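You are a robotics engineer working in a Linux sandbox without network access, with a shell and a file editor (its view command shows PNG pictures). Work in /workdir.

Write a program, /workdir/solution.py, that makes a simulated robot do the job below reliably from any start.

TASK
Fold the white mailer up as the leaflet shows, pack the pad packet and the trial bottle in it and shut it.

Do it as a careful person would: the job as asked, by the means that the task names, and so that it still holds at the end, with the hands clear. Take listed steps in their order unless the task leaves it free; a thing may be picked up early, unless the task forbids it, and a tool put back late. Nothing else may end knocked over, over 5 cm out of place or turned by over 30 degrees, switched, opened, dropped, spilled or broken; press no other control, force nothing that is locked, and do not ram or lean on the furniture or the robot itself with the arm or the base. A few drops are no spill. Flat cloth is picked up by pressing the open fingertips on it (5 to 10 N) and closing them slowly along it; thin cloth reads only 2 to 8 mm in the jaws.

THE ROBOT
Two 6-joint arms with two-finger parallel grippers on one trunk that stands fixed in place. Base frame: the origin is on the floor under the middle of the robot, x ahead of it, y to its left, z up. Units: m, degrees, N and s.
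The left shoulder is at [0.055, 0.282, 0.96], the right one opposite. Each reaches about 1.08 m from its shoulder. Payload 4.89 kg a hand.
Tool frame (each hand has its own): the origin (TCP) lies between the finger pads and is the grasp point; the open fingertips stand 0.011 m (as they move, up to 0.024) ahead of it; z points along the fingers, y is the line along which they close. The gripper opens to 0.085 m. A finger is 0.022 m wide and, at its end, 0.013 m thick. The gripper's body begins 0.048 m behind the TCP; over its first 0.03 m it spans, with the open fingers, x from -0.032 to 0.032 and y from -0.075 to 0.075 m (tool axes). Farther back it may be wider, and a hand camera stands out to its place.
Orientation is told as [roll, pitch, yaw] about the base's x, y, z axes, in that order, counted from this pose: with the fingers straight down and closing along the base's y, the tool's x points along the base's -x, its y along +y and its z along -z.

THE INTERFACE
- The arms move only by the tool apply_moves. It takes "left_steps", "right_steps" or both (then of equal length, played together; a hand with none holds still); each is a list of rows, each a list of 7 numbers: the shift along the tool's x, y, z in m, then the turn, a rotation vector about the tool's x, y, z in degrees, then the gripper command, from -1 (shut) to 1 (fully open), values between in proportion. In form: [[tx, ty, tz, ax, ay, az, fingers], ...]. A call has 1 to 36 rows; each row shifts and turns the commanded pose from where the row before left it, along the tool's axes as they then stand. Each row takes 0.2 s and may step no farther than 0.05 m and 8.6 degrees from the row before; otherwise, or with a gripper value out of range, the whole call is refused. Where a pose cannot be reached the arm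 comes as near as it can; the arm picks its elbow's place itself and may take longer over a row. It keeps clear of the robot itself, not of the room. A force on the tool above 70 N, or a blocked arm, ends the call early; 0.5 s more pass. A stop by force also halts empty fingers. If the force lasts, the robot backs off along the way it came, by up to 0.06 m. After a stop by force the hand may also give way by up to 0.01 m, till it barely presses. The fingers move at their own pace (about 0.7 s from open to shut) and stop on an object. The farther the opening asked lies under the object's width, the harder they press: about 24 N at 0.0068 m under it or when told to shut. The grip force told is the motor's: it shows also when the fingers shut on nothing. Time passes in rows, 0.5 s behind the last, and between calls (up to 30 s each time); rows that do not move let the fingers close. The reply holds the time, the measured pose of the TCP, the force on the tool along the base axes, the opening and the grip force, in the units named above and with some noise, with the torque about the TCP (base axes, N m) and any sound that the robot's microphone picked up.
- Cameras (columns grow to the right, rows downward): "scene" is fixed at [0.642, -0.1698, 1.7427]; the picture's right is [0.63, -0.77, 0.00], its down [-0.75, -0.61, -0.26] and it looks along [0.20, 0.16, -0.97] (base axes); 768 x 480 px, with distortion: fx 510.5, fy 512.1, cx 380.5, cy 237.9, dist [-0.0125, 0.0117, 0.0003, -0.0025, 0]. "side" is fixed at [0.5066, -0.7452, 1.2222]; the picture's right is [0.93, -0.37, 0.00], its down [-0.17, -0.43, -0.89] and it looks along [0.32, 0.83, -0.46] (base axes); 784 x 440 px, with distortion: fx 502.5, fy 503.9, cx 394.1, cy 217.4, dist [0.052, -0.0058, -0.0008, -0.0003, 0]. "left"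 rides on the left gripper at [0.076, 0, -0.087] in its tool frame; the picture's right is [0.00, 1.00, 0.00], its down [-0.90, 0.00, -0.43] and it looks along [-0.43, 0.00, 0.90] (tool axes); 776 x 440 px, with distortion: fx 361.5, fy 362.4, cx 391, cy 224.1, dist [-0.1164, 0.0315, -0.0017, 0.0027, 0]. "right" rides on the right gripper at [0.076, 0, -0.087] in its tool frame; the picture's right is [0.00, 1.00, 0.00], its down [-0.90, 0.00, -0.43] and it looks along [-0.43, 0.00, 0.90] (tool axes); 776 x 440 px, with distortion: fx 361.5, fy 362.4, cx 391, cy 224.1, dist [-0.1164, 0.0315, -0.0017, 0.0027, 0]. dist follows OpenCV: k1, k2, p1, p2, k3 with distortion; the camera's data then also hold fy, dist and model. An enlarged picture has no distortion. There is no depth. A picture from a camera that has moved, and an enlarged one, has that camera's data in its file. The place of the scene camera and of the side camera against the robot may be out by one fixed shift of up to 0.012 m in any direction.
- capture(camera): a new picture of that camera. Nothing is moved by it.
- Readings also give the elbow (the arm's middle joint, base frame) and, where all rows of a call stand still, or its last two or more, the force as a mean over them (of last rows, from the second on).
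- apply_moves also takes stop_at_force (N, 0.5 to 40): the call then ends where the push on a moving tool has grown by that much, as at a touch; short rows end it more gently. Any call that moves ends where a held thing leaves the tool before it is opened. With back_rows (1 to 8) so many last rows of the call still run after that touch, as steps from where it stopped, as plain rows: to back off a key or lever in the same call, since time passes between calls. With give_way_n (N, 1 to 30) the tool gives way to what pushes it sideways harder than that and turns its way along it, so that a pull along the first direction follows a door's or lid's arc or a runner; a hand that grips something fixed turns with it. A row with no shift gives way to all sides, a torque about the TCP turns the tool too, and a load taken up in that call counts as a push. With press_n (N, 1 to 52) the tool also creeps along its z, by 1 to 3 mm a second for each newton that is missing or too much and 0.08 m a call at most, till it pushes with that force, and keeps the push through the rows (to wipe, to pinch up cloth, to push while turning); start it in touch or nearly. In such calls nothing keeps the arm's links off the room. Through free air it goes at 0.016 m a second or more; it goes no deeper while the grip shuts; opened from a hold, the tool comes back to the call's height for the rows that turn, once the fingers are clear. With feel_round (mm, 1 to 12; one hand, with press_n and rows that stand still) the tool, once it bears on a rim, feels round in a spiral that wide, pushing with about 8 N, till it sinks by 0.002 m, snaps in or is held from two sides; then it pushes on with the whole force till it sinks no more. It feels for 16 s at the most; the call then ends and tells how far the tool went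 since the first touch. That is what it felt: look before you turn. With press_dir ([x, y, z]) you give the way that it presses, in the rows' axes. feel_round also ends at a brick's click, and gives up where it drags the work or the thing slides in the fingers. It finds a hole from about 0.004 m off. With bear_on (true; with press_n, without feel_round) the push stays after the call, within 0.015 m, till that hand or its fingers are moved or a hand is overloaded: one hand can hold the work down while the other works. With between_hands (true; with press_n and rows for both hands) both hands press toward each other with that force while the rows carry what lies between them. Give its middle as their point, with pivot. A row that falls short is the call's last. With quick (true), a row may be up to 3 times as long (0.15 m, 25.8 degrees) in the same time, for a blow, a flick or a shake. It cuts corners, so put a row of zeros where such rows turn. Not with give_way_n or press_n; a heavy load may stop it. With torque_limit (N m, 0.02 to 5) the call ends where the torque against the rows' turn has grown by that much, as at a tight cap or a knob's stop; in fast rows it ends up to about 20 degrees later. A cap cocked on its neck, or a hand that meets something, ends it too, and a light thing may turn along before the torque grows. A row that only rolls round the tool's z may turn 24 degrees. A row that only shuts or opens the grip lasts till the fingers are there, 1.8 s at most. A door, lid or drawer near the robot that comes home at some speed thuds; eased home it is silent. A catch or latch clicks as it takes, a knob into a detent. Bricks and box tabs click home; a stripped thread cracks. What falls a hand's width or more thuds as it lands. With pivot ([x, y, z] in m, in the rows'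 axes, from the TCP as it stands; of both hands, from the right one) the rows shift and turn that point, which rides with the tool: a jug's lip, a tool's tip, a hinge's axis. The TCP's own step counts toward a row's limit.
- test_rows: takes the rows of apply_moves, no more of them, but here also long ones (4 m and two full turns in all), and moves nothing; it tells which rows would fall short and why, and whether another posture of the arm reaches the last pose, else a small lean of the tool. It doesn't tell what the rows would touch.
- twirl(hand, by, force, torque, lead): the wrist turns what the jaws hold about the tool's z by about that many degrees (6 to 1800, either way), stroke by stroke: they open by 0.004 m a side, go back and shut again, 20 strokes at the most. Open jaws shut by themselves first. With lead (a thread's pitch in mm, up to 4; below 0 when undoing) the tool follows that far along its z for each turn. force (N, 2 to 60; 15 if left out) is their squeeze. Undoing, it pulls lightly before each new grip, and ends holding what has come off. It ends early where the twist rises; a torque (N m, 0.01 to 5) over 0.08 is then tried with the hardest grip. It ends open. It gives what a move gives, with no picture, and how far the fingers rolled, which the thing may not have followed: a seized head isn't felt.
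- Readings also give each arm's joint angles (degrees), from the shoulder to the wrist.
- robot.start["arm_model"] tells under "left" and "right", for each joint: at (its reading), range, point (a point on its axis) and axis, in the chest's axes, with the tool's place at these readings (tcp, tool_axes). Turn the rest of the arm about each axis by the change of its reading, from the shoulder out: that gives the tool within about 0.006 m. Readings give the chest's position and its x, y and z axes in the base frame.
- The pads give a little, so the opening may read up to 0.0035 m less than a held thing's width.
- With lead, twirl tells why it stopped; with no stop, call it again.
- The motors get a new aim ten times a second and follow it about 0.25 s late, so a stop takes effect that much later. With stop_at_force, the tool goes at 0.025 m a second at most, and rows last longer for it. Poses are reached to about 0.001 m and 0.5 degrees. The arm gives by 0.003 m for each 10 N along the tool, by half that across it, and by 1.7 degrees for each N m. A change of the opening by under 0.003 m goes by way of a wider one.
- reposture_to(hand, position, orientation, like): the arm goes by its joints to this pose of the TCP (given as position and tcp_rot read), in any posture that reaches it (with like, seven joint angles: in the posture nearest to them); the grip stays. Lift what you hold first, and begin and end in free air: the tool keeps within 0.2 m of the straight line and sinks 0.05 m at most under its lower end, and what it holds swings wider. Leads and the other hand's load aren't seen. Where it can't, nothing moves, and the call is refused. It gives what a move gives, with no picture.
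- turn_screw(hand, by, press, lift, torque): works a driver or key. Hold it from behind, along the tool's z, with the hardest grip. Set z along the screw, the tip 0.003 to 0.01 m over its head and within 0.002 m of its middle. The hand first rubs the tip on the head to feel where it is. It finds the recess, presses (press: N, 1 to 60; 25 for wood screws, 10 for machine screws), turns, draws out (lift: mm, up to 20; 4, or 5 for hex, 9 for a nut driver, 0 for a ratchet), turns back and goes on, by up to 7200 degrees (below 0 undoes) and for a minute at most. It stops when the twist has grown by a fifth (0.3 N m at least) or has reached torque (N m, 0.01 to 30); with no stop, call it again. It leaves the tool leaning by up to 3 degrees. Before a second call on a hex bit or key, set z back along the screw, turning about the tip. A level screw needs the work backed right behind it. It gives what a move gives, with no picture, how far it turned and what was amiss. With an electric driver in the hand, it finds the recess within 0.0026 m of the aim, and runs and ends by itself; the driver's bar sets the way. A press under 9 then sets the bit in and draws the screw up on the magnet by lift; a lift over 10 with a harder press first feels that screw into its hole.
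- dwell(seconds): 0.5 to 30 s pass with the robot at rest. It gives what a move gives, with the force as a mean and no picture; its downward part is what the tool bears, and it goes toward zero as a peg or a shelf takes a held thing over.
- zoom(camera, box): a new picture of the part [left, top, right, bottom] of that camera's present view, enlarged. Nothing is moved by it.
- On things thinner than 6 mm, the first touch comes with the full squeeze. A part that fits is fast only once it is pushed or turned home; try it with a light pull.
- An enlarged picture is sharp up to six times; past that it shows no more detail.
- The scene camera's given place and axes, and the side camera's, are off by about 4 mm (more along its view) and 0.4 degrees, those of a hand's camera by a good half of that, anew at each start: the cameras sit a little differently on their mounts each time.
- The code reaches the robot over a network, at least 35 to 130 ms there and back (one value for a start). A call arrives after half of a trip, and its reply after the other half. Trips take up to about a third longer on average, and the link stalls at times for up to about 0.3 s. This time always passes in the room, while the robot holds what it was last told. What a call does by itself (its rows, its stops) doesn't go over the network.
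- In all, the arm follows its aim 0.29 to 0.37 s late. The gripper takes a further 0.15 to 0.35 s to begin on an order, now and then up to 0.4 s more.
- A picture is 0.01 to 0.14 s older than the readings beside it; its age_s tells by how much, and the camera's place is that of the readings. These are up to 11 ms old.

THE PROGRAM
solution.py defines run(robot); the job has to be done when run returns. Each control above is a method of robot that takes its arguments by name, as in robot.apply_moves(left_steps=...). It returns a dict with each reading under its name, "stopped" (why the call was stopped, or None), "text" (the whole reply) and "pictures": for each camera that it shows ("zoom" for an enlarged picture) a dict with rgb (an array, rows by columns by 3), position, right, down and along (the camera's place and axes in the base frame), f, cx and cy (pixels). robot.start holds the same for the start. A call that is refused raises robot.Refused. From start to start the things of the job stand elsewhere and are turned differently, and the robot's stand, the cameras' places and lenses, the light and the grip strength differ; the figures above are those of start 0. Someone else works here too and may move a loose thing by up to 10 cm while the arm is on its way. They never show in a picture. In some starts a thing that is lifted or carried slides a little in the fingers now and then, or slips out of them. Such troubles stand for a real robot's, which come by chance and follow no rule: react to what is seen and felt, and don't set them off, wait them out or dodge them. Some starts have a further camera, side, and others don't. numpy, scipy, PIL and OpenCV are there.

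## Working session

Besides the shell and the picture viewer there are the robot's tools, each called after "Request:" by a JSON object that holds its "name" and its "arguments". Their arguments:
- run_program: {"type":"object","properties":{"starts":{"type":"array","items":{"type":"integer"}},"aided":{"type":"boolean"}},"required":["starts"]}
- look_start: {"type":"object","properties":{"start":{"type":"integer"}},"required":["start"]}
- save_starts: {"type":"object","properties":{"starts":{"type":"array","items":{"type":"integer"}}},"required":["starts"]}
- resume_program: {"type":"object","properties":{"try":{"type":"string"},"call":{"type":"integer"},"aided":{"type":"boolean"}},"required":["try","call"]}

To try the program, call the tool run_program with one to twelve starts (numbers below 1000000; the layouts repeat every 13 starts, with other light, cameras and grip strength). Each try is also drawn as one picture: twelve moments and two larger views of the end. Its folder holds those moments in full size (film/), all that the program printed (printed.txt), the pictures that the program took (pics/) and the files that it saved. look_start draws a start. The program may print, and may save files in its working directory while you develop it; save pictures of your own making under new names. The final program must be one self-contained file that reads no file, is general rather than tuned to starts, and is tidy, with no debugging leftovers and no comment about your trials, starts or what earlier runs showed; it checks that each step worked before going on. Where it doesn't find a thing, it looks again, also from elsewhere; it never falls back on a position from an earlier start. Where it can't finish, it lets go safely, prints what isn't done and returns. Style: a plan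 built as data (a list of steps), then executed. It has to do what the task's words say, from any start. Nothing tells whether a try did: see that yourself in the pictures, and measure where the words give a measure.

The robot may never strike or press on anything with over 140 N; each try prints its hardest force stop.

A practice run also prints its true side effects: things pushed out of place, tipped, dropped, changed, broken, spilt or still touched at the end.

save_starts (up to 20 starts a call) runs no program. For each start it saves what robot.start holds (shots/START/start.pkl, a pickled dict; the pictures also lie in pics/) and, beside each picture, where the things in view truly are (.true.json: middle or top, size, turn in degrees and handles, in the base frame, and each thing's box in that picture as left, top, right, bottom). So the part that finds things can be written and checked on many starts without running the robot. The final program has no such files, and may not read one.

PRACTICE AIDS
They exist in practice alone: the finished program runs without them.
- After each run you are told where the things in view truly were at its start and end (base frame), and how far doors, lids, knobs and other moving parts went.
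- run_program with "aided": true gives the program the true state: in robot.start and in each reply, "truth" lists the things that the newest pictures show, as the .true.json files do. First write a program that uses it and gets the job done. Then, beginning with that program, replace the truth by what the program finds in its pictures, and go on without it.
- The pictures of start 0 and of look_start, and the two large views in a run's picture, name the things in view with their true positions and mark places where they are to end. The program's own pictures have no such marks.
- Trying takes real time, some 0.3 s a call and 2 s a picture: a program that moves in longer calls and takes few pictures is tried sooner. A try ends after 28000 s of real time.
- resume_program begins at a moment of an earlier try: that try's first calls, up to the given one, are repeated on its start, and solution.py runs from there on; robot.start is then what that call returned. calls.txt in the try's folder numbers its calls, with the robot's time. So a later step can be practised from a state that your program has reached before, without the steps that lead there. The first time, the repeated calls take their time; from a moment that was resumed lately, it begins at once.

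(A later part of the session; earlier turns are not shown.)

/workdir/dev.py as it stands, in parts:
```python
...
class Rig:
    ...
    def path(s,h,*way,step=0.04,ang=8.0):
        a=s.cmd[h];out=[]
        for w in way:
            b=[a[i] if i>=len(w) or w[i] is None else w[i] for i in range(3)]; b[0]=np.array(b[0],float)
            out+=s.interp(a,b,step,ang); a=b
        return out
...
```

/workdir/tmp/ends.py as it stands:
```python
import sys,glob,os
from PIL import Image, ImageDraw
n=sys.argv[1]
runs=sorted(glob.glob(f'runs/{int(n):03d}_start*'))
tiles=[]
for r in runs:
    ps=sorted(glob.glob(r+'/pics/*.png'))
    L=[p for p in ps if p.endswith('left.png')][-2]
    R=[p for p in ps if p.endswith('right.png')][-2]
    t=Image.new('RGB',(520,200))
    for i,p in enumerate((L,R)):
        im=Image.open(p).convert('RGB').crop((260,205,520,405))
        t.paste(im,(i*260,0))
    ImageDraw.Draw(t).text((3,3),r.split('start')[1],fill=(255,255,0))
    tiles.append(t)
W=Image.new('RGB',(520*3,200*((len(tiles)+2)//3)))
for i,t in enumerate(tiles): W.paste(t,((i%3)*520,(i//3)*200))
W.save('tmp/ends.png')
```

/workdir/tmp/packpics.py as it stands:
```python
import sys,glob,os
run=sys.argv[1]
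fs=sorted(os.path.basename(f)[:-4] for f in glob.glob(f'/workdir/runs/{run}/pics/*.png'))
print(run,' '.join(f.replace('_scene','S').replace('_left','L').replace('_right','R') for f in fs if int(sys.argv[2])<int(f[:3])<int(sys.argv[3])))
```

View /workdir/tmp/m.png

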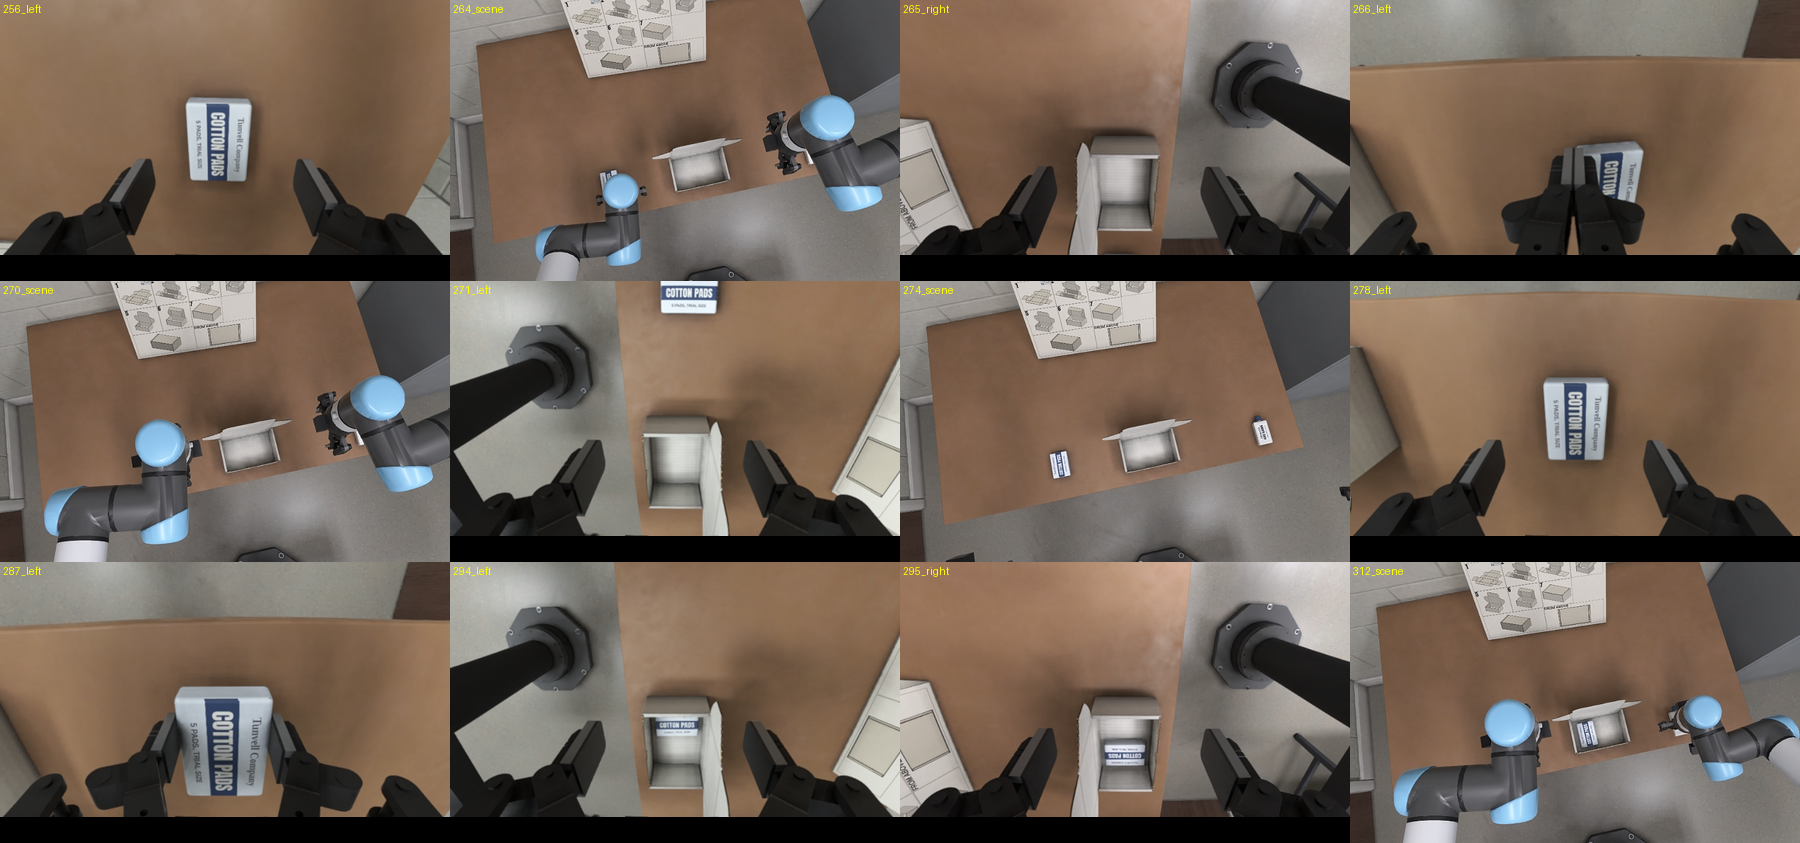

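Request:
{"name": "run_program", "arguments": {"starts": [4012,52008,71331,90218,133707,250004,318861,404413,561230,677781,802319,999122]}}

```text
start 4012: the program ran to its end; ended at 604 s after 334 calls; force stops 0; side effects: none; picture: runs/092_start4012/film.png
truly, at the start (base frame, m): white mailer middle [0.748, -0.065, 0.741], turned -50.0 degrees; pad packet middle [0.857, 0.282, 0.749], turned 23.0 degrees; white mailer inside top [0.751, -0.062, 0.742], turned -50.0 degrees; trial bottle middle [0.779, -0.39, 0.75], turned -33.0 degrees; white mailer left back ear middle [0.744, 0.071, 0.741], turned to 0.0 degrees (shut 90.0, open 0.0); white mailer left inner wall middle [0.629, 0.079, 0.741], turned to 0.0 degrees (shut 90.0, open 0.0); white mailer left lid wing middle [0.815, 0.122, 0.741], turned to 0.0 degrees (shut 90.0, open 0.0); white mailer left wall top middle [0.651, 0.053, 0.741], turned to 0.0 degrees (shut 90.0, open 0.0); white mailer left outer wall middle [0.673, 0.026, 0.741], turned to -0.0 degrees (shut 90.0, open 0.0); white mailer right front ear middle [0.751, -0.2, 0.741], turned to -0.0 degrees (shut 90.0, open 0.0); white mailer front wall middle [0.682, -0.119, 0.741], turned to 0.0 degrees (shut 90.0, open 0.0); white mailer back wall middle [0.814, -0.01, 0.741], turned to -0.0 degrees (shut 90.0, open 0.0); white mailer lid middle [0.879, 0.044, 0.741], turned to -0.0 degrees (shut 90.0, open 0.0); white mailer left front ear middle [0.615, -0.035, 0.741], turned to -0.0 degrees (shut 90.0, open 0.0); white mailer tuck flap middle [0.941, 0.095, 0.741], turned to -0.0 degrees (shut 90.0, open 0.0); white mailer right outer wall middle [0.823, -0.156, 0.741], turned to -0.0 degrees (shut 90.0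, open 0.0)
truly, at the end (base frame, m): white mailer middle [0.678, 0.004, 0.741], turned -88.0 degrees; pad packet middle [0.676, 0.036, 0.751], turned 3.0 degrees; white mailer inside top [0.682, 0.004, 0.742], turned -88.0 degrees; trial bottle middle [0.68, -0.036, 0.752], turned 1.0 degrees
truly, parts that move: white mailer left back ear turns from 90 (shut) to 0 (open) degrees: 0 at the start, 0 to 160 on the way, 89.5 at the end; white mailer left inner wall turns from 90 (shut) to 0 (open) degrees: 0 at the start, 0 to 106.5 on the way, 91.6 at the end; white mailer left lid wing turns from 90 (shut) to 0 (open) degrees: 0 at the start, 0 to 103.6 on the way, 88.7 at the end; white mailer left wall top turns from 90 (shut) to 0 (open) degrees: 0 at the start, 0 to 103.8 on the way, 88.1 at the end; white mailer left outer wall turns from 90 (shut) to 0 (open) degrees: -0 at the start, -0.7 to 90.4 on the way, 89.6 at the end; white mailer right front ear turns from 90 (shut) to 0 (open) degrees: -0 at the start, -0 to 160.5 on the way, 89.5 at the end; white mailer front wall turns from 90 (shut) to 0 (open) degrees: 0 at the start, -71.7 to 89.8 on the way, 87.5 at the end; white mailer back wall turns from 90 (shut) to 0 (open) degrees: -0 at the start, -0 to 145.6 on the way, 90.1 at the end
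The mailer is folded, packed and shut.

start 52008: the program ran to its end; ended at 609 s after 335 calls; force stops 0; side effects: none; picture: runs/092_start52008/film.png
truly, at the start (base frame, m): white mailer middle [0.748, -0.065, 0.741], turned -50.0 degrees; pad packet middle [0.857, 0.282, 0.749], turned 23.0 degrees; white mailer inside top [0.751, -0.062, 0.742], turned -50.0 degrees; trial bottle middle [0.779, -0.39, 0.75], turned -33.0 degrees; white mailer left inner wall middle [0.629, 0.079, 0.741], turned to 0.0 degrees (shut 90.0, open 0.0); white mailer left wall top middle [0.651, 0.053, 0.741], turned to 0.0 degrees (shut 90.0, open 0.0); white mailer left outer wall middle [0.673, 0.026, 0.741], turned to -0.0 degrees (shut 90.0, open 0.0); white mailer right front ear middle [0.751, -0.2, 0.741], turned to -0.0 degrees (shut 90.0, open 0.0); white mailer left front ear middle [0.615, -0.035, 0.741], turned to -0.0 degrees (shut 90.0, open 0.0); white mailer left back ear middle [0.744, 0.071, 0.741], turned to 0.0 degrees (shut 90.0, open 0.0); white mailer front wall middle [0.682, -0.119, 0.741], turned to 0.0 degrees (shut 90.0, open 0.0); white mailer left lid wing middle [0.815, 0.122, 0.741], turned to 0.0 degrees (shut 90.0, open 0.0)
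truly, at the end (base frame, m): white mailer middle [0.683, -0.001, 0.741], turned -90.0 degrees; pad packet middle [0.685, 0.031, 0.751], turned 0.0 degrees; white mailer inside top [0.687, -0.001, 0.742], turned -90.0 degrees; trial bottle middle [0.685, -0.04, 0.752], turned -1.0 degrees
truly, parts that move: white mailer left inner wall turns from 90 (shut) to 0 (open) degrees: 0 at the start, 0 to 107.1 on the way, 92 at the end; white mailer left wall top turns from 90 (shut) to 0 (open) degrees: 0 at the start, 0 to 102.8 on the way, 87.7 at the end; white mailer left outer wall turns from 90 (shut) to 0 (open) degrees: -0 at the start, -0.7 to 90.4 on the way, 89.6 at the end; white mailer right front ear turns from 90 (shut) to 0 (open) degrees: -0 at the start, -0 to 165.8 on the way, 89.5 at the end; white mailer left front ear turns from 90 (shut) to 0 (open) degrees: -0 at the start, -0 to 163.2 on the way, 89.5 at the end; white mailer left back ear turns from 90 (shut) to 0 (open) degrees: 0 at the start, 0 to 159.1 on the way, 89.5 at the end; white mailer front wall turns from 90 (shut) to 0 (open) degrees: 0 at the start, -72.7 to 90 on the way, 87 at the end; white mailer left lid wing turns from 90 (shut) to 0 (open) degrees: 0 at the start, 0 to 101.2 on the way, 88.7 at the end
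The mailer is folded, packed and shut.

start 71331: the program ran to its end; ended at 643 s after 352 calls; force stops 0; side effects: none; picture: runs/092_start71331/film.png
truly, at the start (base frame, m): white mailer middle [0.729, -0.036, 0.741], turned -55.0 degrees; pad packet middle [0.858, 0.331, 0.749], turned 96.0 degrees; white mailer inside top [0.732, -0.034, 0.742], turned -55.0 degrees; trial bottle middle [0.777, -0.315, 0.75], turned 146.0 degrees; white mailer left inner wall middle [0.623, 0.117, 0.741], turned to -0.0 degrees (shut 90.0, open 0.0); white mailer left wall top middle [0.642, 0.089, 0.741], turned to -0.0 degrees (shut 90.0, open 0.0); white mailer right front ear middle [0.721, -0.172, 0.741], turned to -0.0 degrees (shut 90.0, open 0.0); white mailer left outer wall middle [0.662, 0.061, 0.741], turned to -0.0 degrees (shut 90.0, open 0.0); white mailer left back ear middle [0.737, 0.099, 0.741], turned to 0.0 degrees (shut 90.0, open 0.0); white mailer left front ear middle [0.599, 0.004, 0.741], turned to -0.0 degrees (shut 90.0, open 0.0); white mailer front wall middle [0.659, -0.085, 0.741], turned to 0.0 degrees (shut 90.0, open 0.0); white mailer right wall top middle [0.815, -0.162, 0.741], turned to 0.0 degrees (shut 90.0, open 0.0); white mailer right inner wall middle [0.835, -0.189, 0.741], turned to 0.0 degrees (shut 90.0, open 0.0); white mailer right outer wall middle [0.796, -0.133, 0.741], turned to -0.0 degrees (shut 90.0, open 0.0); white mailer left lid wing middle [0.811, 0.144, 0.741], turned to 0.0 degrees (shut 90.0, open 0.0); white mailer back wall middle [0.799, 0.012, 0.741], turned to -0.0 degrees (shut 90.0, open 0.0)
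truly, at the end (base frame, m): white mailer middle [0.681, -0.002, 0.741], turned -88.0 degrees; pad packet middle [0.681, 0.032, 0.751], turned -177.0 degrees; white mailer inside top [0.685, -0.001, 0.742], turned -88.0 degrees; trial bottle middle [0.685, -0.041, 0.752], turned -179.0 degrees
truly, parts that move: white mailer left inner wall turns from 90 (shut) to 0 (open) degrees: -0 at the start, -0 to 106.6 on the way, 91 at the end; white mailer left wall top turns from 90 (shut) to 0 (open) degrees: -0 at the start, -0 to 100.5 on the way, 88.7 at the end; white mailer right front ear turns from 90 (shut) to 0 (open) degrees: -0 at the start, -0 to 160.8 on the way, 89.5 at the end; white mailer left outer wall turns from 90 (shut) to 0 (open) degrees: -0 at the start, -0.7 to 90.4 on the way, 89.6 at the end; white mailer left back ear turns from 90 (shut) to 0 (open) degrees: 0 at the start, 0 to 155.2 on the way, 89.5 at the end; white mailer left front ear turns from 90 (shut) to 0 (open) degrees: -0 at the start, -0 to 169.8 on the way, 89.5 at the end; white mailer front wall turns from 90 (shut) to 0 (open) degrees: 0 at the start, -71.5 to 91.5 on the way, 88.7 at the end; white mailer right wall top turns from 90 (shut) to 0 (open) degrees: 0 at the start, 0 to 103.9 on the way, 88.8 at the end
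The mailer is folded, packed and shut.

start 90218: the program ran to its end; ended at 636 s after 346 calls; force stops 0; side effects: none; picture: runs/092_start90218/film.png
truly, at the start (base frame, m): white mailer middle [0.741, 0.019, 0.741], turned -62.0 degrees; pad packet middle [0.691, 0.314, 0.749], turned 68.0 degrees; white mailer inside top [0.745, 0.02, 0.742], turned -62.0 degrees; trial bottle middle [0.739, -0.337, 0.75], turned -176.0 degrees; white mailer left inner wall middle [0.653, 0.183, 0.741], turned to 0.0 degrees (shut 90.0, open 0.0); white mailer left wall top middle [0.669, 0.153, 0.741], turned to 0.0 degrees (shut 90.0, open 0.0); white mailer left outer wall middle [0.685, 0.123, 0.741], turned to -0.0 degrees (shut 90.0, open 0.0); white mailer left back ear middle [0.765, 0.152, 0.741], turned to 0.0 degrees (shut 90.0, open 0.0); white mailer left front ear middle [0.617, 0.073, 0.741], turned to -0.0 degrees (shut 90.0, open 0.0); white mailer left lid wing middle [0.844, 0.189, 0.741], turned to 0.0 degrees (shut 90.0, open 0.0); white mailer right front ear middle [0.718, -0.115, 0.741], turned to -0.0 degrees (shut 90.0, open 0.0); white mailer back wall middle [0.817, 0.059, 0.741], turned to -0.0 degrees (shut 90.0, open 0.0); white mailer front wall middle [0.666, -0.022, 0.741], turned to 0.0 degrees (shut 90.0, open 0.0); white mailer lid middle [0.891, 0.099, 0.741], turned to -0.0 degrees (shut 90.0, open 0.0); white mailer right outer wall middle [0.797, -0.086, 0.741], turned to -0.0 degrees (shut 90.0, open 0.0); white mailer right wall top middle [0.813, -0.116, 0.741], turned to 0.0 degrees (shut 90.0, open 0.0)
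truly, at the end (base frame, m): white mailer middle [0.684, 0.003, 0.741], turned -91.0 degrees; pad packet middle [0.686, 0.037, 0.751], turned 0.0 degrees; white mailer inside top [0.688, 0.003, 0.742], turned -91.0 degrees; trial bottle middle [0.684, -0.032, 0.752], turned 177.0 degrees
truly, parts that move: white mailer left inner wall turns from 90 (shut) to 0 (open) degrees: 0 at the start, 0 to 105.8 on the way, 91.2 at the end; white mailer left wall top turns from 90 (shut) to 0 (open) degrees: 0 at the start, 0 to 103.6 on the way, 88.5 at the end; white mailer left outer wall turns from 90 (shut) to 0 (open) degrees: -0 at the start, -0.7 to 90.4 on the way, 89.6 at the end; white mailer left back ear turns from 90 (shut) to 0 (open) degrees: 0 at the start, 0 to 160.8 on the way, 89.5 at the end; white mailer left front ear turns from 90 (shut) to 0 (open) degrees: -0 at the start, -0 to 161.3 on the way, 89.5 at the end; white mailer left lid wing turns from 90 (shut) to 0 (open) degrees: 0 at the start, 0 to 104.7 on the way, 88.7 at the end; white mailer right front ear turns from 90 (shut) to 0 (open) degrees: -0 at the start, -0 to 166.1 on the way, 89.5 at the end; white mailer back wall turns from 90 (shut) to 0 (open) degrees: -0 at the start, -0 to 146 on the way, 90.7 at the end
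The mailer is folded, packed and shut.

start 133707: the program ran to its end; ended at 608 s after 339 calls; force stops 0; side effects: none; picture: runs/092_start133707/film.png
truly, at the start (base frame, m): white mailer middle [0.828, -0.017, 0.741], turned 51.0 degrees; pad packet middle [0.726, 0.37, 0.749], turned -160.0 degrees; white mailer inside top [0.825, -0.014, 0.742], turned 51.0 degrees; trial bottle middle [0.857, -0.351, 0.75], turned 33.0 degrees; white mailer left inner wall middle [0.711, -0.161, 0.741], turned to 0.0 degrees (shut 90.0, open 0.0); white mailer left wall top middle [0.732, -0.135, 0.741], turned to 0.0 degrees (shut 90.0, open 0.0); white mailer left front ear middle [0.826, -0.152, 0.741], turned to -0.0 degrees (shut 90.0, open 0.0); white mailer left outer wall middle [0.754, -0.108, 0.741], turned to -0.0 degrees (shut 90.0, open 0.0); white mailer tuck flap middle [0.633, 0.142, 0.741], turned to -0.0 degrees (shut 90.0, open 0.0); white mailer right lid wing middle [0.759, 0.17, 0.741], turned to 0.0 degrees (shut 90.0, open 0.0); white mailer left back ear middle [0.695, -0.047, 0.741], turned to 0.0 degrees (shut 90.0, open 0.0); white mailer lid middle [0.696, 0.091, 0.741], turned to -0.0 degrees (shut 90.0, open 0.0); white mailer front wall middle [0.894, -0.07, 0.741], turned to 0.0 degrees (shut 90.0, open 0.0); white mailer right back ear middle [0.83, 0.119, 0.741], turned to 0.0 degrees (shut 90.0, open 0.0); white mailer left lid wing middle [0.631, 0.012, 0.741], turned to 0.0 degrees (shut 90.0, open 0.0)
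truly, at the end (base frame, m): white mailer middle [0.681, -0.003, 0.741], turned -89.0 degrees; pad packet middle [0.683, 0.03, 0.751], turned -179.0 degrees; white mailer inside top [0.685, -0.003, 0.742], turned -89.0 degrees; trial bottle middle [0.679, -0.041, 0.752], turned 0.0 degrees
truly, parts that move: white mailer left inner wall turns from 90 (shut) to 0 (open) degrees: 0 at the start, 0 to 105.4 on the way, 91.5 at the end; white mailer left wall top turns from 90 (shut) to 0 (open) degrees: 0 at the start, 0 to 103.5 on the way, 88.3 at the end; white mailer left front ear turns from 90 (shut) to 0 (open) degrees: -0 at the start, -0 to 165.5 on the way, 89.5 at the end; white mailer left outer wall turns from 90 (shut) to 0 (open) degrees: -0 at the start, -0.7 to 90.4 on the way, 89.6 at the end; white mailer tuck flap turns from 90 (shut) to 0 (open) degrees: -0 at the start, -0 to 117.5 on the way, 88.1 at the end; white mailer right lid wing turns from 90 (shut) to 0 (open) degrees: 0 at the start, 0 to 172 on the way, 89.1 at the end; white mailer left back ear turns from 90 (shut) to 0 (open) degrees: 0 at the start, 0 to 161.3 on the way, 89.5 at the end; white mailer lid turns from 90 (shut) to 0 (open) degrees: -0 at the start, -1.2 to 91.3 on the way, 91.3 at the end
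The mailer is folded, packed and shut.

start 250004: the program ran to its end; ended at 647 s after 368 calls; force stops 0; side effects: none; picture: runs/092_start250004/film.png
truly, at the start (base frame, m): white mailer middle [0.768, -0.103, 0.741], turned -130.0 degrees; pad packet middle [0.708, 0.136, 0.749], turned 163.0 degrees; white mailer inside top [0.771, -0.106, 0.742], turned -130.0 degrees; trial bottle middle [0.752, -0.415, 0.75], turned -88.0 degrees; white mailer right inner wall middle [0.648, -0.246, 0.741], turned to 0.0 degrees (shut 90.0, open 0.0); white mailer right wall top middle [0.67, -0.22, 0.741], turned to 0.0 degrees (shut 90.0, open 0.0); white mailer left front ear middle [0.772, 0.033, 0.741], turned to -0.0 degrees (shut 90.0, open 0.0); white mailer right outer wall middle [0.692, -0.194, 0.741], turned to -0.0 degrees (shut 90.0, open 0.0); white mailer front wall middle [0.702, -0.049, 0.741], turned to 0.0 degrees (shut 90.0, open 0.0); white mailer right front ear middle [0.635, -0.131, 0.741], turned to -0.0 degrees (shut 90.0, open 0.0); white mailer right back ear middle [0.763, -0.239, 0.741], turned to 0.0 degrees (shut 90.0, open 0.0); white mailer left outer wall middle [0.844, -0.013, 0.741], turned to -0.0 degrees (shut 90.0, open 0.0); white mailer left wall top middle [0.866, 0.013, 0.741], turned to 0.0 degrees (shut 90.0, open 0.0); white mailer left inner wall middle [0.887, 0.039, 0.741], turned to 0.0 degrees (shut 90.0, open 0.0); white mailer right lid wing middle [0.833, -0.291, 0.741], turned to 0.0 degrees (shut 90.0, open 0.0)
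truly, at the end (base frame, m): white mailer middle [0.679, 0.0, 0.741], turned -90.0 degrees; pad packet middle [0.681, 0.036, 0.751], turned -179.0 degrees; white mailer inside top [0.683, 0.0, 0.742], turned -90.0 degrees; trial bottle middle [0.68, -0.037, 0.752], turned 179.0 degrees
truly, parts that move: white mailer right inner wall turns from 90 (shut) to 0 (open) degrees: 0 at the start, 0 to 107.3 on the way, 91.9 at the end; white mailer right wall top turns from 90 (shut) to 0 (open) degrees: 0 at the start, 0 to 103.9 on the way, 87.4 at the end; white mailer left front ear turns from 90 (shut) to 0 (open) degrees: -0 at the start, -0.1 to 161.1 on the way, 89.5 at the end; white mailer right outer wall turns from 90 (shut) to 0 (open) degrees: -0 at the start, -3.5 to 90.4 on the way, 89.6 at the end; white mailer front wall turns from 90 (shut) to 0 (open) degrees: 0 at the start, -71.3 to 90.1 on the way, 88.3 at the end; white mailer right front ear turns from 90 (shut) to 0 (open) degrees: -0 at the start, -0 to 161.8 on the way, 89.5 at the end; white mailer right back ear turns from 90 (shut) to 0 (open) degrees: 0 at the start, -4.2 to 161.8 on the way, 89.5 at the end; white mailer left outer wall turns from 90 (shut) to 0 (open) degrees: -0 at the start, -0.7 to 90.7 on the way, 89.6 at the end
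The mailer is folded, packed and shut.

start 318861: the program ran to its end; ended at 625 s after 350 calls; force stops 0; side effects: none; picture: runs/092_start318861/film.png
truly, at the start (base frame, m): white mailer middle [0.854, -0.095, 0.741], turned 80.0 degrees; pad packet middle [0.965, 0.397, 0.749], turned 86.0 degrees; white mailer inside top [0.85, -0.094, 0.742], turned 80.0 degrees; trial bottle middle [0.8, -0.43, 0.75], turned 179.0 degrees; white mailer left lid wing middle [0.669, -0.166, 0.741], turned to 0.0 degrees (shut 90.0, open 0.0); white mailer left back ear middle [0.753, -0.186, 0.741], turned to 0.0 degrees (shut 90.0, open 0.0); white mailer left inner wall middle [0.822, -0.278, 0.741], turned to 0.0 degrees (shut 90.0, open 0.0); white mailer left wall top middle [0.828, -0.245, 0.741], turned to 0.0 degrees (shut 90.0, open 0.0); white mailer lid middle [0.687, -0.066, 0.741], turned to -0.0 degrees (shut 90.0, open 0.0); white mailer tuck flap middle [0.607, -0.052, 0.741], turned to -0.0 degrees (shut 90.0, open 0.0); white mailer left outer wall middle [0.834, -0.211, 0.741], turned to -0.0 degrees (shut 90.0, open 0.0); white mailer back wall middle [0.77, -0.08, 0.741], turned to -0.0 degrees (shut 90.0, open 0.0); white mailer left front ear middle [0.919, -0.214, 0.741], turned to -0.0 degrees (shut 90.0, open 0.0); white mailer right lid wing middle [0.703, 0.034, 0.741], turned to 0.0 degrees (shut 90.0, open 0.0); white mailer right back ear middle [0.79, 0.025, 0.741], turned to -0.0 degrees (shut 90.0, open 0.0); white mailer front wall middle [0.938, -0.109, 0.741], turned to 0.0 degrees (shut 90.0, open 0.0)
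truly, at the end (base frame, m): white mailer middle [0.761, 0.003, 0.741], turned -90.0 degrees; pad packet middle [0.761, 0.039, 0.751], turned 0.0 degrees; white mailer inside top [0.765, 0.003, 0.742], turned -90.0 degrees; trial bottle middle [0.76, -0.034, 0.752], turned 180.0 degrees
truly, parts that move: white mailer left lid wing turns from 90 (shut) to 0 (open) degrees: 0 at the start, 0 to 102.8 on the way, 88.7 at the end; white mailer left back ear turns from 90 (shut) to 0 (open) degrees: 0 at the start, 0 to 159.6 on the way, 89.5 at the end; white mailer left inner wall turns from 90 (shut) to 0 (open) degrees: 0 at the start, 0 to 106.2 on the way, 91.8 at the end; white mailer left wall top turns from 90 (shut) to 0 (open) degrees: 0 at the start, 0 to 103.1 on the way, 87.9 at the end; white mailer lid turns from 90 (shut) to 0 (open) degrees: -0 at the start, -0.8 to 91.2 on the way, 91.2 at the end; white mailer tuck flap turns from 90 (shut) to 0 (open) degrees: -0 at the start, -0 to 115.2 on the way, 88.2 at the end; white mailer left outer wall turns from 90 (shut) to 0 (open) degrees: -0 at the start, -0.7 to 90.4 on the way, 89.6 at the end; white mailer back wall turns from 90 (shut) to 0 (open) degrees: -0 at the start, -0.2 to 146.1 on the way, 89.9 at the end
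The mailer is folded, packed and shut.

start 404413: the program ran to its end; ended at 623 s after 344 calls; force stops 0; side effects: none; picture: runs/092_start404413/film.png
truly, at the start (base frame, m): white mailer middle [0.786, -0.057, 0.741], turned -117.0 degrees; pad packet middle [0.783, 0.223, 0.749], turned -80.0 degrees; white mailer inside top [0.79, -0.059, 0.742], turned -117.0 degrees; trial bottle middle [0.825, -0.473, 0.75], turned 46.0 degrees; white mailer left front ear middle [0.76, 0.076, 0.741], turned to -0.0 degrees (shut 90.0, open 0.0); white mailer right inner wall middle [0.702, -0.223, 0.741], turned to 0.0 degrees (shut 90.0, open 0.0); white mailer front wall middle [0.711, -0.019, 0.741], turned to 0.0 degrees (shut 90.0, open 0.0); white mailer right wall top middle [0.717, -0.193, 0.741], turned to 0.0 degrees (shut 90.0, open 0.0); white mailer left inner wall middle [0.871, 0.108, 0.741], turned to 0.0 degrees (shut 90.0, open 0.0); white mailer left wall top middle [0.856, 0.078, 0.741], turned to 0.0 degrees (shut 90.0, open 0.0); white mailer left outer wall middle [0.84, 0.048, 0.741], turned to -0.0 degrees (shut 90.0, open 0.0); white mailer right outer wall middle [0.733, -0.163, 0.741], turned to -0.0 degrees (shut 90.0, open 0.0); white mailer right front ear middle [0.663, -0.115, 0.741], turned to -0.0 degrees (shut 90.0, open 0.0); white mailer right back ear middle [0.812, -0.191, 0.741], turned to 0.0 degrees (shut 90.0, open 0.0); white mailer right lid wing middle [0.892, -0.226, 0.741], turned to 0.0 degrees (shut 90.0, open 0.0); white mailer left back ear middle [0.91, 0.0, 0.741], turned to 0.0 degrees (shut 90.0, open 0.0)
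truly, at the end (base frame, m): white mailer middle [0.733, 0.0, 0.741], turned -93.0 degrees; pad packet middle [0.737, 0.032, 0.751], turned -2.0 degrees; white mailer inside top [0.737, 0.0, 0.742], turned -93.0 degrees; trial bottle middle [0.733, -0.04, 0.752], turned -3.0 degrees
truly, parts that move: white mailer left front ear turns from 90 (shut) to 0 (open) degrees: -0 at the start, -0 to 165.9 on the way, 89.5 at the end; white mailer right inner wall turns from 90 (shut) to 0 (open) degrees: 0 at the start, 0 to 107 on the way, 91 at the end; white mailer front wall turns from 90 (shut) to 0 (open) degrees: 0 at the start, -67.6 to 90.3 on the way, 88.2 at the end; white mailer right wall top turns from 90 (shut) to 0 (open) degrees: 0 at the start, -0.1 to 103.9 on the way, 88.3 at the end; white mailer left inner wall turns from 90 (shut) to 0 (open) degrees: 0 at the start, 0 to 106.5 on the way, 91.5 at the end; white mailer left wall top turns from 90 (shut) to 0 (open) degrees: 0 at the start, 0 to 103.6 on the way, 88.3 at the end; white mailer left outer wall turns from 90 (shut) to 0 (open) degrees: -0 at the start, -0.7 to 90.4 on the way, 89.6 at the end; white mailer right outer wall turns from 90 (shut) to 0 (open) degrees: -0 at the start, -2.1 to 90.4 on the way, 89.6 at the end
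The mailer is folded, packed and shut.

start 561230: the program ran to its end; ended at 612 s after 358 calls; force stops 0; side effects: none; picture: runs/092_start561230/film.png
truly, at the start (base frame, m): white mailer middle [0.73, -0.014, 0.741], turned -75.0 degrees; pad packet middle [0.825, 0.251, 0.749], turned -54.0 degrees; white mailer inside top [0.734, -0.013, 0.742], turned -75.0 degrees; trial bottle middle [0.737, -0.278, 0.75], turned 171.0 degrees; white mailer left inner wall middle [0.681, 0.165, 0.741], turned to 0.0 degrees (shut 90.0, open 0.0); white mailer left wall top middle [0.69, 0.133, 0.741], turned to 0.0 degrees (shut 90.0, open 0.0); white mailer left outer wall middle [0.699, 0.1, 0.741], turned to -0.0 degrees (shut 90.0, open 0.0); white mailer right front ear middle [0.678, -0.139, 0.741], turned to -0.0 degrees (shut 90.0, open 0.0); white mailer left front ear middle [0.621, 0.067, 0.741], turned to -0.0 degrees (shut 90.0, open 0.0); white mailer left back ear middle [0.783, 0.112, 0.741], turned to 0.0 degrees (shut 90.0, open 0.0); white mailer right inner wall middle [0.78, -0.193, 0.741], turned to 0.0 degrees (shut 90.0, open 0.0); white mailer right wall top middle [0.771, -0.161, 0.741], turned to 0.0 degrees (shut 90.0, open 0.0); white mailer right outer wall middle [0.762, -0.128, 0.741], turned to -0.0 degrees (shut 90.0, open 0.0); white mailer front wall middle [0.648, -0.037, 0.741], turned to 0.0 degrees (shut 90.0, open 0.0); white mailer left lid wing middle [0.868, 0.129, 0.741], turned to 0.0 degrees (shut 90.0, open 0.0); white mailer back wall middle [0.813, 0.009, 0.741], turned to -0.0 degrees (shut 90.0, open 0.0)
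truly, at the end (base frame, m): white mailer middle [0.685, 0.007, 0.741], turned -93.0 degrees; pad packet middle [0.69, 0.042, 0.751], turned -3.0 degrees; white mailer inside top [0.689, 0.007, 0.742], turned -93.0 degrees; trial bottle middle [0.684, -0.029, 0.752], turned 175.0 degrees
truly, parts that move: white mailer left inner wall turns from 90 (shut) to 0 (open) degrees: 0 at the start, 0 to 105.5 on the way, 91.2 at the end; white mailer left wall top turns from 90 (shut) to 0 (open) degrees: 0 at the start, 0 to 103.8 on the way, 88.6 at the end; white mailer left outer wall turns from 90 (shut) to 0 (open) degrees: -0 at the start, -0.7 to 90.4 on the way, 89.6 at the end; white mailer right front ear turns from 90 (shut) to 0 (open) degrees: -0 at the start, -0 to 161.8 on the way, 89.5 at the end; white mailer left front ear turns from 90 (shut) to 0 (open) degrees: -0 at the start, -0 to 158.9 on the way, 89.5 at the end; white mailer left back ear turns from 90 (shut) to 0 (open) degrees: 0 at the start, 0 to 162.9 on the way, 89.5 at the end; white mailer right inner wall turns from 90 (shut) to 0 (open) degrees: 0 at the start, 0 to 104.4 on the way, 91 at the end; white mailer right wall top turns from 90 (shut) to 0 (open) degrees: 0 at the start, 0 to 103.6 on the way, 88.4 at the end
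The mailer is folded, packed and shut.

start 677781: the program ran to its end; ended at 637 s after 348 calls; force stops 0; side effects: none; picture: runs/092_start677781/film.png
truly, at the start (base frame, m): white mailer middle [0.729, -0.036, 0.741], turned -55.0 degrees; pad packet middle [0.858, 0.331, 0.749], turned 96.0 degrees; white mailer inside top [0.732, -0.034, 0.742], turned -55.0 degrees; trial bottle middle [0.777, -0.315, 0.75], turned 146.0 degrees; white mailer left lid wing middle [0.811, 0.144, 0.741], turned to 0.0 degrees (shut 90.0, open 0.0); white mailer left back ear middle [0.737, 0.099, 0.741], turned to 0.0 degrees (shut 90.0, open 0.0); white mailer left inner wall middle [0.623, 0.117, 0.741], turned to -0.0 degrees (shut 90.0, open 0.0); white mailer left wall top middle [0.642, 0.089, 0.741], turned to -0.0 degrees (shut 90.0, open 0.0); white mailer front wall middle [0.659, -0.085, 0.741], turned to 0.0 degrees (shut 90.0, open 0.0); white mailer left outer wall middle [0.662, 0.061, 0.741], turned to -0.0 degrees (shut 90.0, open 0.0); white mailer right front ear middle [0.721, -0.172, 0.741], turned to -0.0 degrees (shut 90.0, open 0.0); white mailer left front ear middle [0.599, 0.004, 0.741], turned to -0.0 degrees (shut 90.0, open 0.0); white mailer lid middle [0.869, 0.06, 0.741], turned to -0.0 degrees (shut 90.0, open 0.0); white mailer tuck flap middle [0.935, 0.106, 0.741], turned to -0.0 degrees (shut 90.0, open 0.0); white mailer back wall middle [0.799, 0.012, 0.741], turned to -0.0 degrees (shut 90.0, open 0.0); white mailer right outer wall middle [0.796, -0.133, 0.741], turned to -0.0 degrees (shut 90.0, open 0.0)
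truly, at the end (base frame, m): white mailer middle [0.68, 0.003, 0.741], turned -91.0 degrees; pad packet middle [0.683, 0.037, 0.751], turned 180.0 degrees; white mailer inside top [0.684, 0.003, 0.742], turned -91.0 degrees; trial bottle middle [0.681, -0.034, 0.752], turned 178.0 degrees
truly, parts that move: white mailer left lid wing turns from 90 (shut) to 0 (open) degrees: 0 at the start, 0 to 103.6 on the way, 88.7 at the end; white mailer left back ear turns from 90 (shut) to 0 (open) degrees: 0 at the start, 0 to 157.4 on the way, 89.5 at the end; white mailer left inner wall turns from 90 (shut) to 0 (open) degrees: -0 at the start, -0 to 105.7 on the way, 91.1 at the end; white mailer left wall top turns from 90 (shut) to 0 (open) degrees: -0 at the start, -0 to 102.2 on the way, 88.6 at the end; white mailer front wall turns from 90 (shut) to 0 (open) degrees: 0 at the start, -71.6 to 89.8 on the way, 87.8 at the end; white mailer left outer wall turns from 90 (shut) to 0 (open) degrees: -0 at the start, -0.7 to 90.4 on the way, 89.6 at the end; white mailer right front ear turns from 90 (shut) to 0 (open) degrees: -0 at the start, -0 to 165.4 on the way, 89.5 at the end; white mailer left front ear turns from 90 (shut) to 0 (open) degrees: -0 at the start, -0 to 161.4 on the way, 89.5 at the end
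The mailer is folded, packed and shut.

start 802319: the program ran to its end; ended at 617 s after 350 calls; force stops 0; side effects: none; picture: runs/092_start802319/film.png
truly, at the start (base frame, m): white mailer middle [0.741, 0.019, 0.741], turned -62.0 degrees; pad packet middle [0.691, 0.314, 0.749], turned 68.0 degrees; white mailer inside top [0.745, 0.02, 0.742], turned -62.0 degrees; trial bottle middle [0.739, -0.337, 0.75], turned -176.0 degrees; white mailer left inner wall middle [0.653, 0.183, 0.741], turned to 0.0 degrees (shut 90.0, open 0.0); white mailer right front ear middle [0.718, -0.115, 0.741], turned to -0.0 degrees (shut 90.0, open 0.0); white mailer left front ear middle [0.617, 0.073, 0.741], turned to -0.0 degrees (shut 90.0, open 0.0); white mailer left wall top middle [0.669, 0.153, 0.741], turned to 0.0 degrees (shut 90.0, open 0.0); white mailer left outer wall middle [0.685, 0.123, 0.741], turned to -0.0 degrees (shut 90.0, open 0.0); white mailer front wall middle [0.666, -0.022, 0.741], turned to 0.0 degrees (shut 90.0, open 0.0); white mailer right inner wall middle [0.829, -0.146, 0.741], turned to 0.0 degrees (shut 90.0, open 0.0); white mailer right wall top middle [0.813, -0.116, 0.741], turned to 0.0 degrees (shut 90.0, open 0.0); white mailer right outer wall middle [0.797, -0.086, 0.741], turned to -0.0 degrees (shut 90.0, open 0.0); white mailer left back ear middle [0.765, 0.152, 0.741], turned to 0.0 degrees (shut 90.0, open 0.0)
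truly, at the end (base frame, m): white mailer middle [0.686, 0.007, 0.741], turned -98.0 degrees; pad packet middle [0.691, 0.039, 0.751], turned -8.0 degrees; white mailer inside top [0.69, 0.007, 0.742], turned -98.0 degrees; trial bottle middle [0.683, -0.033, 0.752], turned 171.0 degrees
truly, parts that move: white mailer left inner wall turns from 90 (shut) to 0 (open) degrees: 0 at the start, 0 to 106.6 on the way, 91.7 at the end; white mailer right front ear turns from 90 (shut) to 0 (open) degrees: -0 at the start, -0 to 161.7 on the way, 89.5 at the end; white mailer left front ear turns from 90 (shut) to 0 (open) degrees: -0 at the start, -0 to 160.2 on the way, 89.5 at the end; white mailer left wall top turns from 90 (shut) to 0 (open) degrees: 0 at the start, 0 to 101.9 on the way, 88 at the end; white mailer left outer wall turns from 90 (shut) to 0 (open) degrees: -0 at the start, -0.7 to 90.4 on the way, 89.6 at the end; white mailer front wall turns from 90 (shut) to 0 (open) degrees: 0 at the start, -73.2 to 90.5 on the way, 88.6 at the end; white mailer right inner wall turns from 90 (shut) to 0 (open) degrees: 0 at the start, 0 to 103.8 on the way, 91.2 at the end; white mailer right wall top turns from 90 (shut) to 0 (open) degrees: 0 at the start, 0 to 102.7 on the way, 88.2 at the end
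The mailer is folded, packed and shut.

start 999122: the program ran to its end; ended at 622 s after 339 calls; force stops 0; side effects: none; picture: runs/092_start999122/film.png
truly, at the start (base frame, m): white mailer middle [0.73, -0.014, 0.741], turned -75.0 degrees; pad packet middle [0.825, 0.251, 0.749], turned -54.0 degrees; white mailer inside top [0.734, -0.013, 0.742], turned -75.0 degrees; trial bottle middle [0.737, -0.279, 0.75], turned 171.0 degrees; white mailer right front ear middle [0.678, -0.14, 0.741], turned to -0.0 degrees (shut 90.0, open 0.0); white mailer right inner wall middle [0.78, -0.194, 0.741], turned to 0.0 degrees (shut 90.0, open 0.0); white mailer right wall top middle [0.771, -0.161, 0.741], turned to 0.0 degrees (shut 90.0, open 0.0); white mailer left front ear middle [0.621, 0.067, 0.741], turned to -0.0 degrees (shut 90.0, open 0.0); white mailer left inner wall middle [0.681, 0.165, 0.741], turned to 0.0 degrees (shut 90.0, open 0.0); white mailer right outer wall middle [0.762, -0.128, 0.741], turned to -0.0 degrees (shut 90.0, open 0.0); white mailer left wall top middle [0.69, 0.133, 0.741], turned to 0.0 degrees (shut 90.0, open 0.0); white mailer left outer wall middle [0.699, 0.1, 0.741], turned to -0.0 degrees (shut 90.0, open 0.0); white mailer front wall middle [0.648, -0.037, 0.741], turned to 0.0 degrees (shut 90.0, open 0.0); white mailer right back ear middle [0.84, -0.095, 0.741], turned to 0.0 degrees (shut 90.0, open 0.0); white mailer left back ear middle [0.783, 0.111, 0.741], turned to 0.0 degrees (shut 90.0, open 0.0); white mailer back wall middle [0.813, 0.009, 0.741], turned to -0.0 degrees (shut 90.0, open 0.0)
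truly, at the end (base frame, m): white mailer middle [0.683, 0.003, 0.741], turned -90.0 degrees; pad packet middle [0.685, 0.036, 0.751], turned 0.0 degrees; white mailer inside top [0.687, 0.003, 0.742], turned -90.0 degrees; trial bottle middle [0.686, -0.034, 0.752], turned 179.0 degrees
truly, parts that move: white mailer right front ear turns from 90 (shut) to 0 (open) degrees: -0 at the start, -0 to 162.8 on the way, 89.5 at the end; white mailer right inner wall turns from 90 (shut) to 0 (open) degrees: 0 at the start, 0 to 104.8 on the way, 91 at the end; white mailer right wall top turns from 90 (shut) to 0 (open) degrees: 0 at the start, 0 to 103.4 on the way, 88.3 at the end; white mailer left front ear turns from 90 (shut) to 0 (open) degrees: -0 at the start, -0 to 167 on the way, 89.5 at the end; white mailer left inner wall turns from 90 (shut) to 0 (open) degrees: 0 at the start, 0 to 106.2 on the way, 91.1 at the end; white mailer right outer wall turns from 90 (shut) to 0 (open) degrees: -0 at the start, -2 to 90.4 on the way, 89.6 at the end; white mailer left wall top turns from 90 (shut) to 0 (open) degrees: 0 at the start, 0 to 103.3 on the way, 88.6 at the end; white mailer left outer wall turns from 90 (shut) to 0 (open) degrees: -0 at the start, -0.7 to 90.4 on the way, 89.6 at the end
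The mailer is folded, packed and shut.
```

```bash
cd /workdir && python3 tmp/ends.py 092; python3 tmp/seq.py 092; md5sum solution.py solution_v91.py; cat tmp/seq.py
```

```text
133707 77 ~3~5~1~1~1~1~2b5b4b2b22b7b5b4b1b22b5c1c1a6c5c1c1c1a6c5c1c1c4b3b4c4b3b13a7c6c8a4c1c
250004 109 ~1~3~5~1~1~2b5b4b2b22b7b5b4b1b22b5c1c1a6c5c1c1c1a6c5c1c1c4b3b4c4b3b12a7c6c8a4c1c
318861 91 ~3~5~1~1~1~2b5b4b2b22b7b5b4b1b22b5c1c1a6c5c1c1c1a6c5c1c1c4b3b4c4b3b12a7c6c8a4c1c
4012 75 ~3~5~1~1~1~2b5b4b2b22b7b5b4b1b22b5c1c1a6c5c1c1c1a6c5c1c1c4b3b4c4b3b12a7c6c8a4c1c
404413 87 ~3~5~1~2b5b4b2b23b7b5b4b1b23b5c1c1a6c5c1c1c1a6c5c1c1c4b3b4c4b3b12a7c6c8a4c1c
52008 75 ~3~5~1~1~1~2b5b4b2b22b7b5b4b1b23b5c1c1a6c5c1c1c1a6c5c1c1c4b3b4c4b3b12a7c6c8a4c1c
561230 101 ~1~3~5~1~2b5b4b2b22b7b5b4b1b22b5c1c1a6c5c1c1c1a6c5c1c1c4b3b4c4b3b12a7c6c8a4c1c
677781 89 ~3~5~1~1~2b5b4b2b23b7b5b4b1b23b5c1c1a6c5c1c1c1a6c5c1c1c4b3b4c4b3b12a7c6c8a4c1c
71331 89 ~3~5~1~1~1~1~1~2b5b4b2b22b7b5b4b1b22b5c1c1a6c5c1c1c1a6c5c1c1c4b3b4c4b3b12a7c6c8a4c1c
802319 89 ~3~5~1~1~1~1~2b5b4b2b22b7b5b4b1b22b5c1c1a6c5c1c1c1a6c5c1c1c4b3b4c4b3b12a7c6c8a4c1c
90218 89 ~3~5~1~1~2b5b4b2b22b7b5b4b1b22b5c1c1a6c5c1c1c1a6c5c1c1c4b3b4c4b3b12a7c6c8a4c1c
999122 81 ~3~5~1~1~2b5b4b2b22b7b5b4b1b23b5c1c1a6c5c1c1c1a6c5c1c1c4b3b4c4b3b12a7c6c8a4c1c
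7452bb9b008c6fb4d7bdc60493fcfbe4  solution.py
7452bb9b008c6fb4d7bdc60493fcfbe4  solution_v91.py
import sys,glob,difflib
def seq(d):
    L=[l.split() for l in open(d+'/calls.txt') if l[0].isdigit()]
    return ''.join(l[3][0] if l[3][0]!='a' else '.' for l in L),L
D=sorted(glob.glob('/workdir/runs/%03d_*'%int(sys.argv[1])))
for d in D:
    s,L=seq(d); i=s.find('d'); s=s[i:]
    import re
    print(d.split('start')[1],i,re.sub(r'(\.+|c+|d+)',lambda m:{'.':str(len(m[0])),'c':'_abcdefgh'[min(8,len(m[0]))],'d':'~'}[m[0][0]],s))
```

View /workdir/tmp/ends.png

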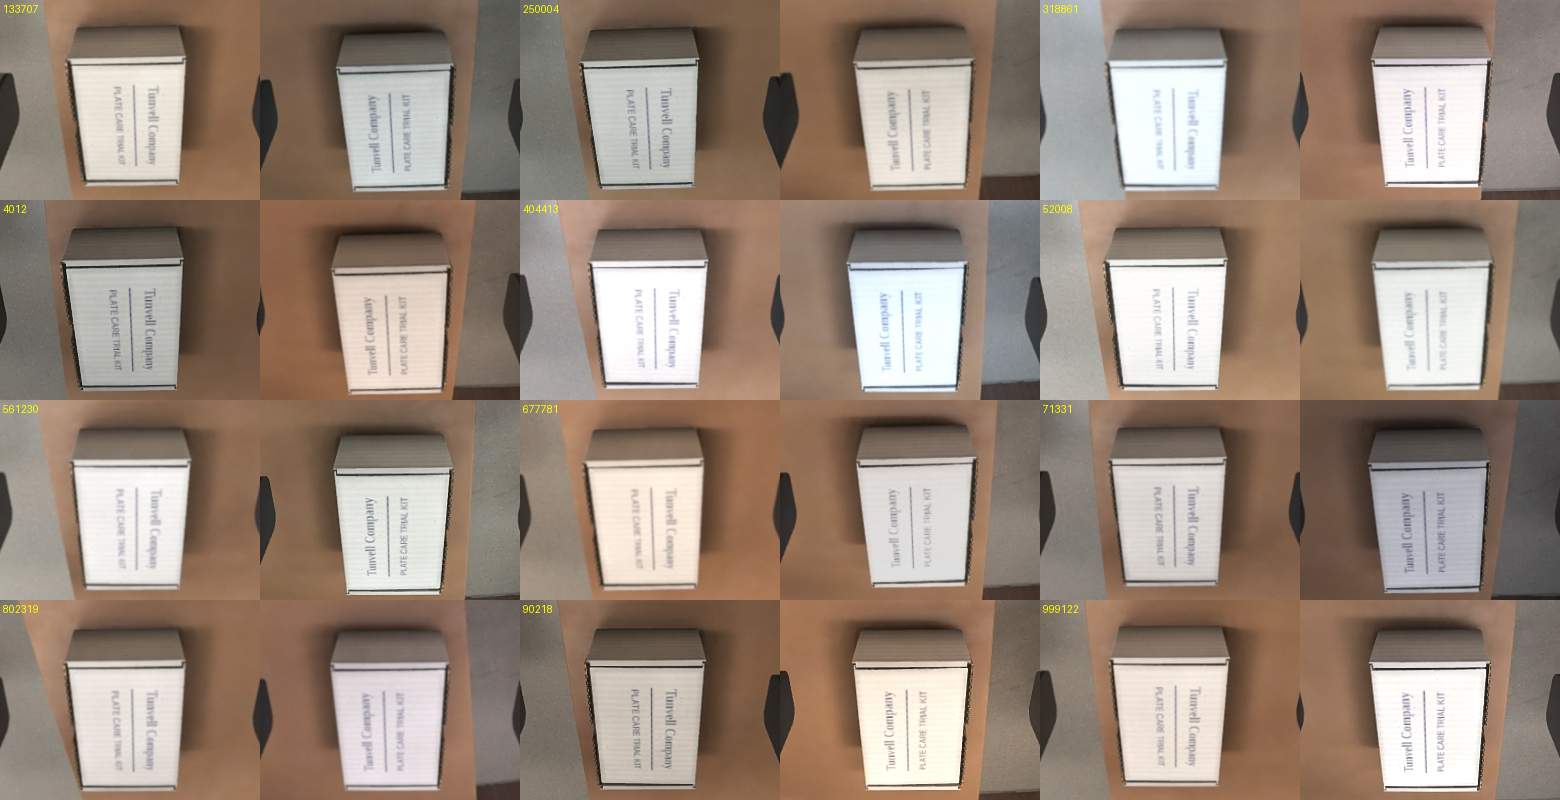

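```bash
cd /workdir && for s in 4002 4005; do grep -n dwell runs/091_start$s/calls.txt | head -4 | tr '\n' ';'; echo; python3 tmp/packpics.py 091_start$s 60 135; done
```

```text
76:76 95.5 s dwell;80:80 132.2 s dwell;101:101 172.1 s dwell;103:103 174.1 s dwell;
091_start4002 061S 062L 063R 070S 071L 072R 078S 079L 102S 103L 104R 107S 108L 109R 132S 133L
90:90 125.5 s dwell;94:94 162.0 s dwell;115:115 201.1 s dwell;117:117 203.1 s dwell;
091_start4005 064S 065L 066R 068S 069L 070R 078S 079L 080R 087S 088L 089R 095S 096L 118S 119L 120R 122S 123L 124R
```

```bash
cd /workdir && python3 - <<'E'
from PIL import Image,ImageDraw
import glob
L=[('4002',n) for n in (102,104,108,133)]+[('4005',n) for n in (118,120,123)]
import os
fs=[glob.glob(f'runs/091_start{s}/pics/{n:03d}_*.png')[0] for s,n in L]
fs.append(sorted(f for f in glob.glob('runs/091_start4005/pics/*_left.png') if int(os.path.basename(f)[:3])>124)[0])
W=Image.new('RGB',(450*4,282*2))
for i,f in enumerate(fs):
    m=Image.open(f).convert('RGB'); m=m.resize((450,int(m.height*450/m.width))); ImageDraw.Draw(m).text((3,3),f[14:18]+' '+os.path.basename(f),fill=(255,255,0)); W.paste(m,(i%4*450,i//4*282))
W.save('tmp/m.png')
E
sed -n 80,102p runs/091_start4002/calls.txt | tr '\n' ';'
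```

```text
80 132.2 s dwell;81 134.4 s apply_moves;82 136.8 s apply_moves;83 138.9 s apply_moves;84 140.9 s apply_moves;85 142.1 s apply_moves;86 146.2 s apply_moves;87 146.3 s capture;88 146.4 s capture;89 146.5 s capture;90 154.8 s apply_moves;91 154.9 s capture;92 155.0 s capture;93 155.1 s capture;94 158.4 s apply_moves;95 161.9 s apply_moves;96 164.1 s apply_moves;97 166.7 s apply_moves;98 168.9 s apply_moves;99 170.0 s apply_moves;100 171.0 s apply_moves;101 172.1 s dwell;102 173.0 s apply_moves;
```

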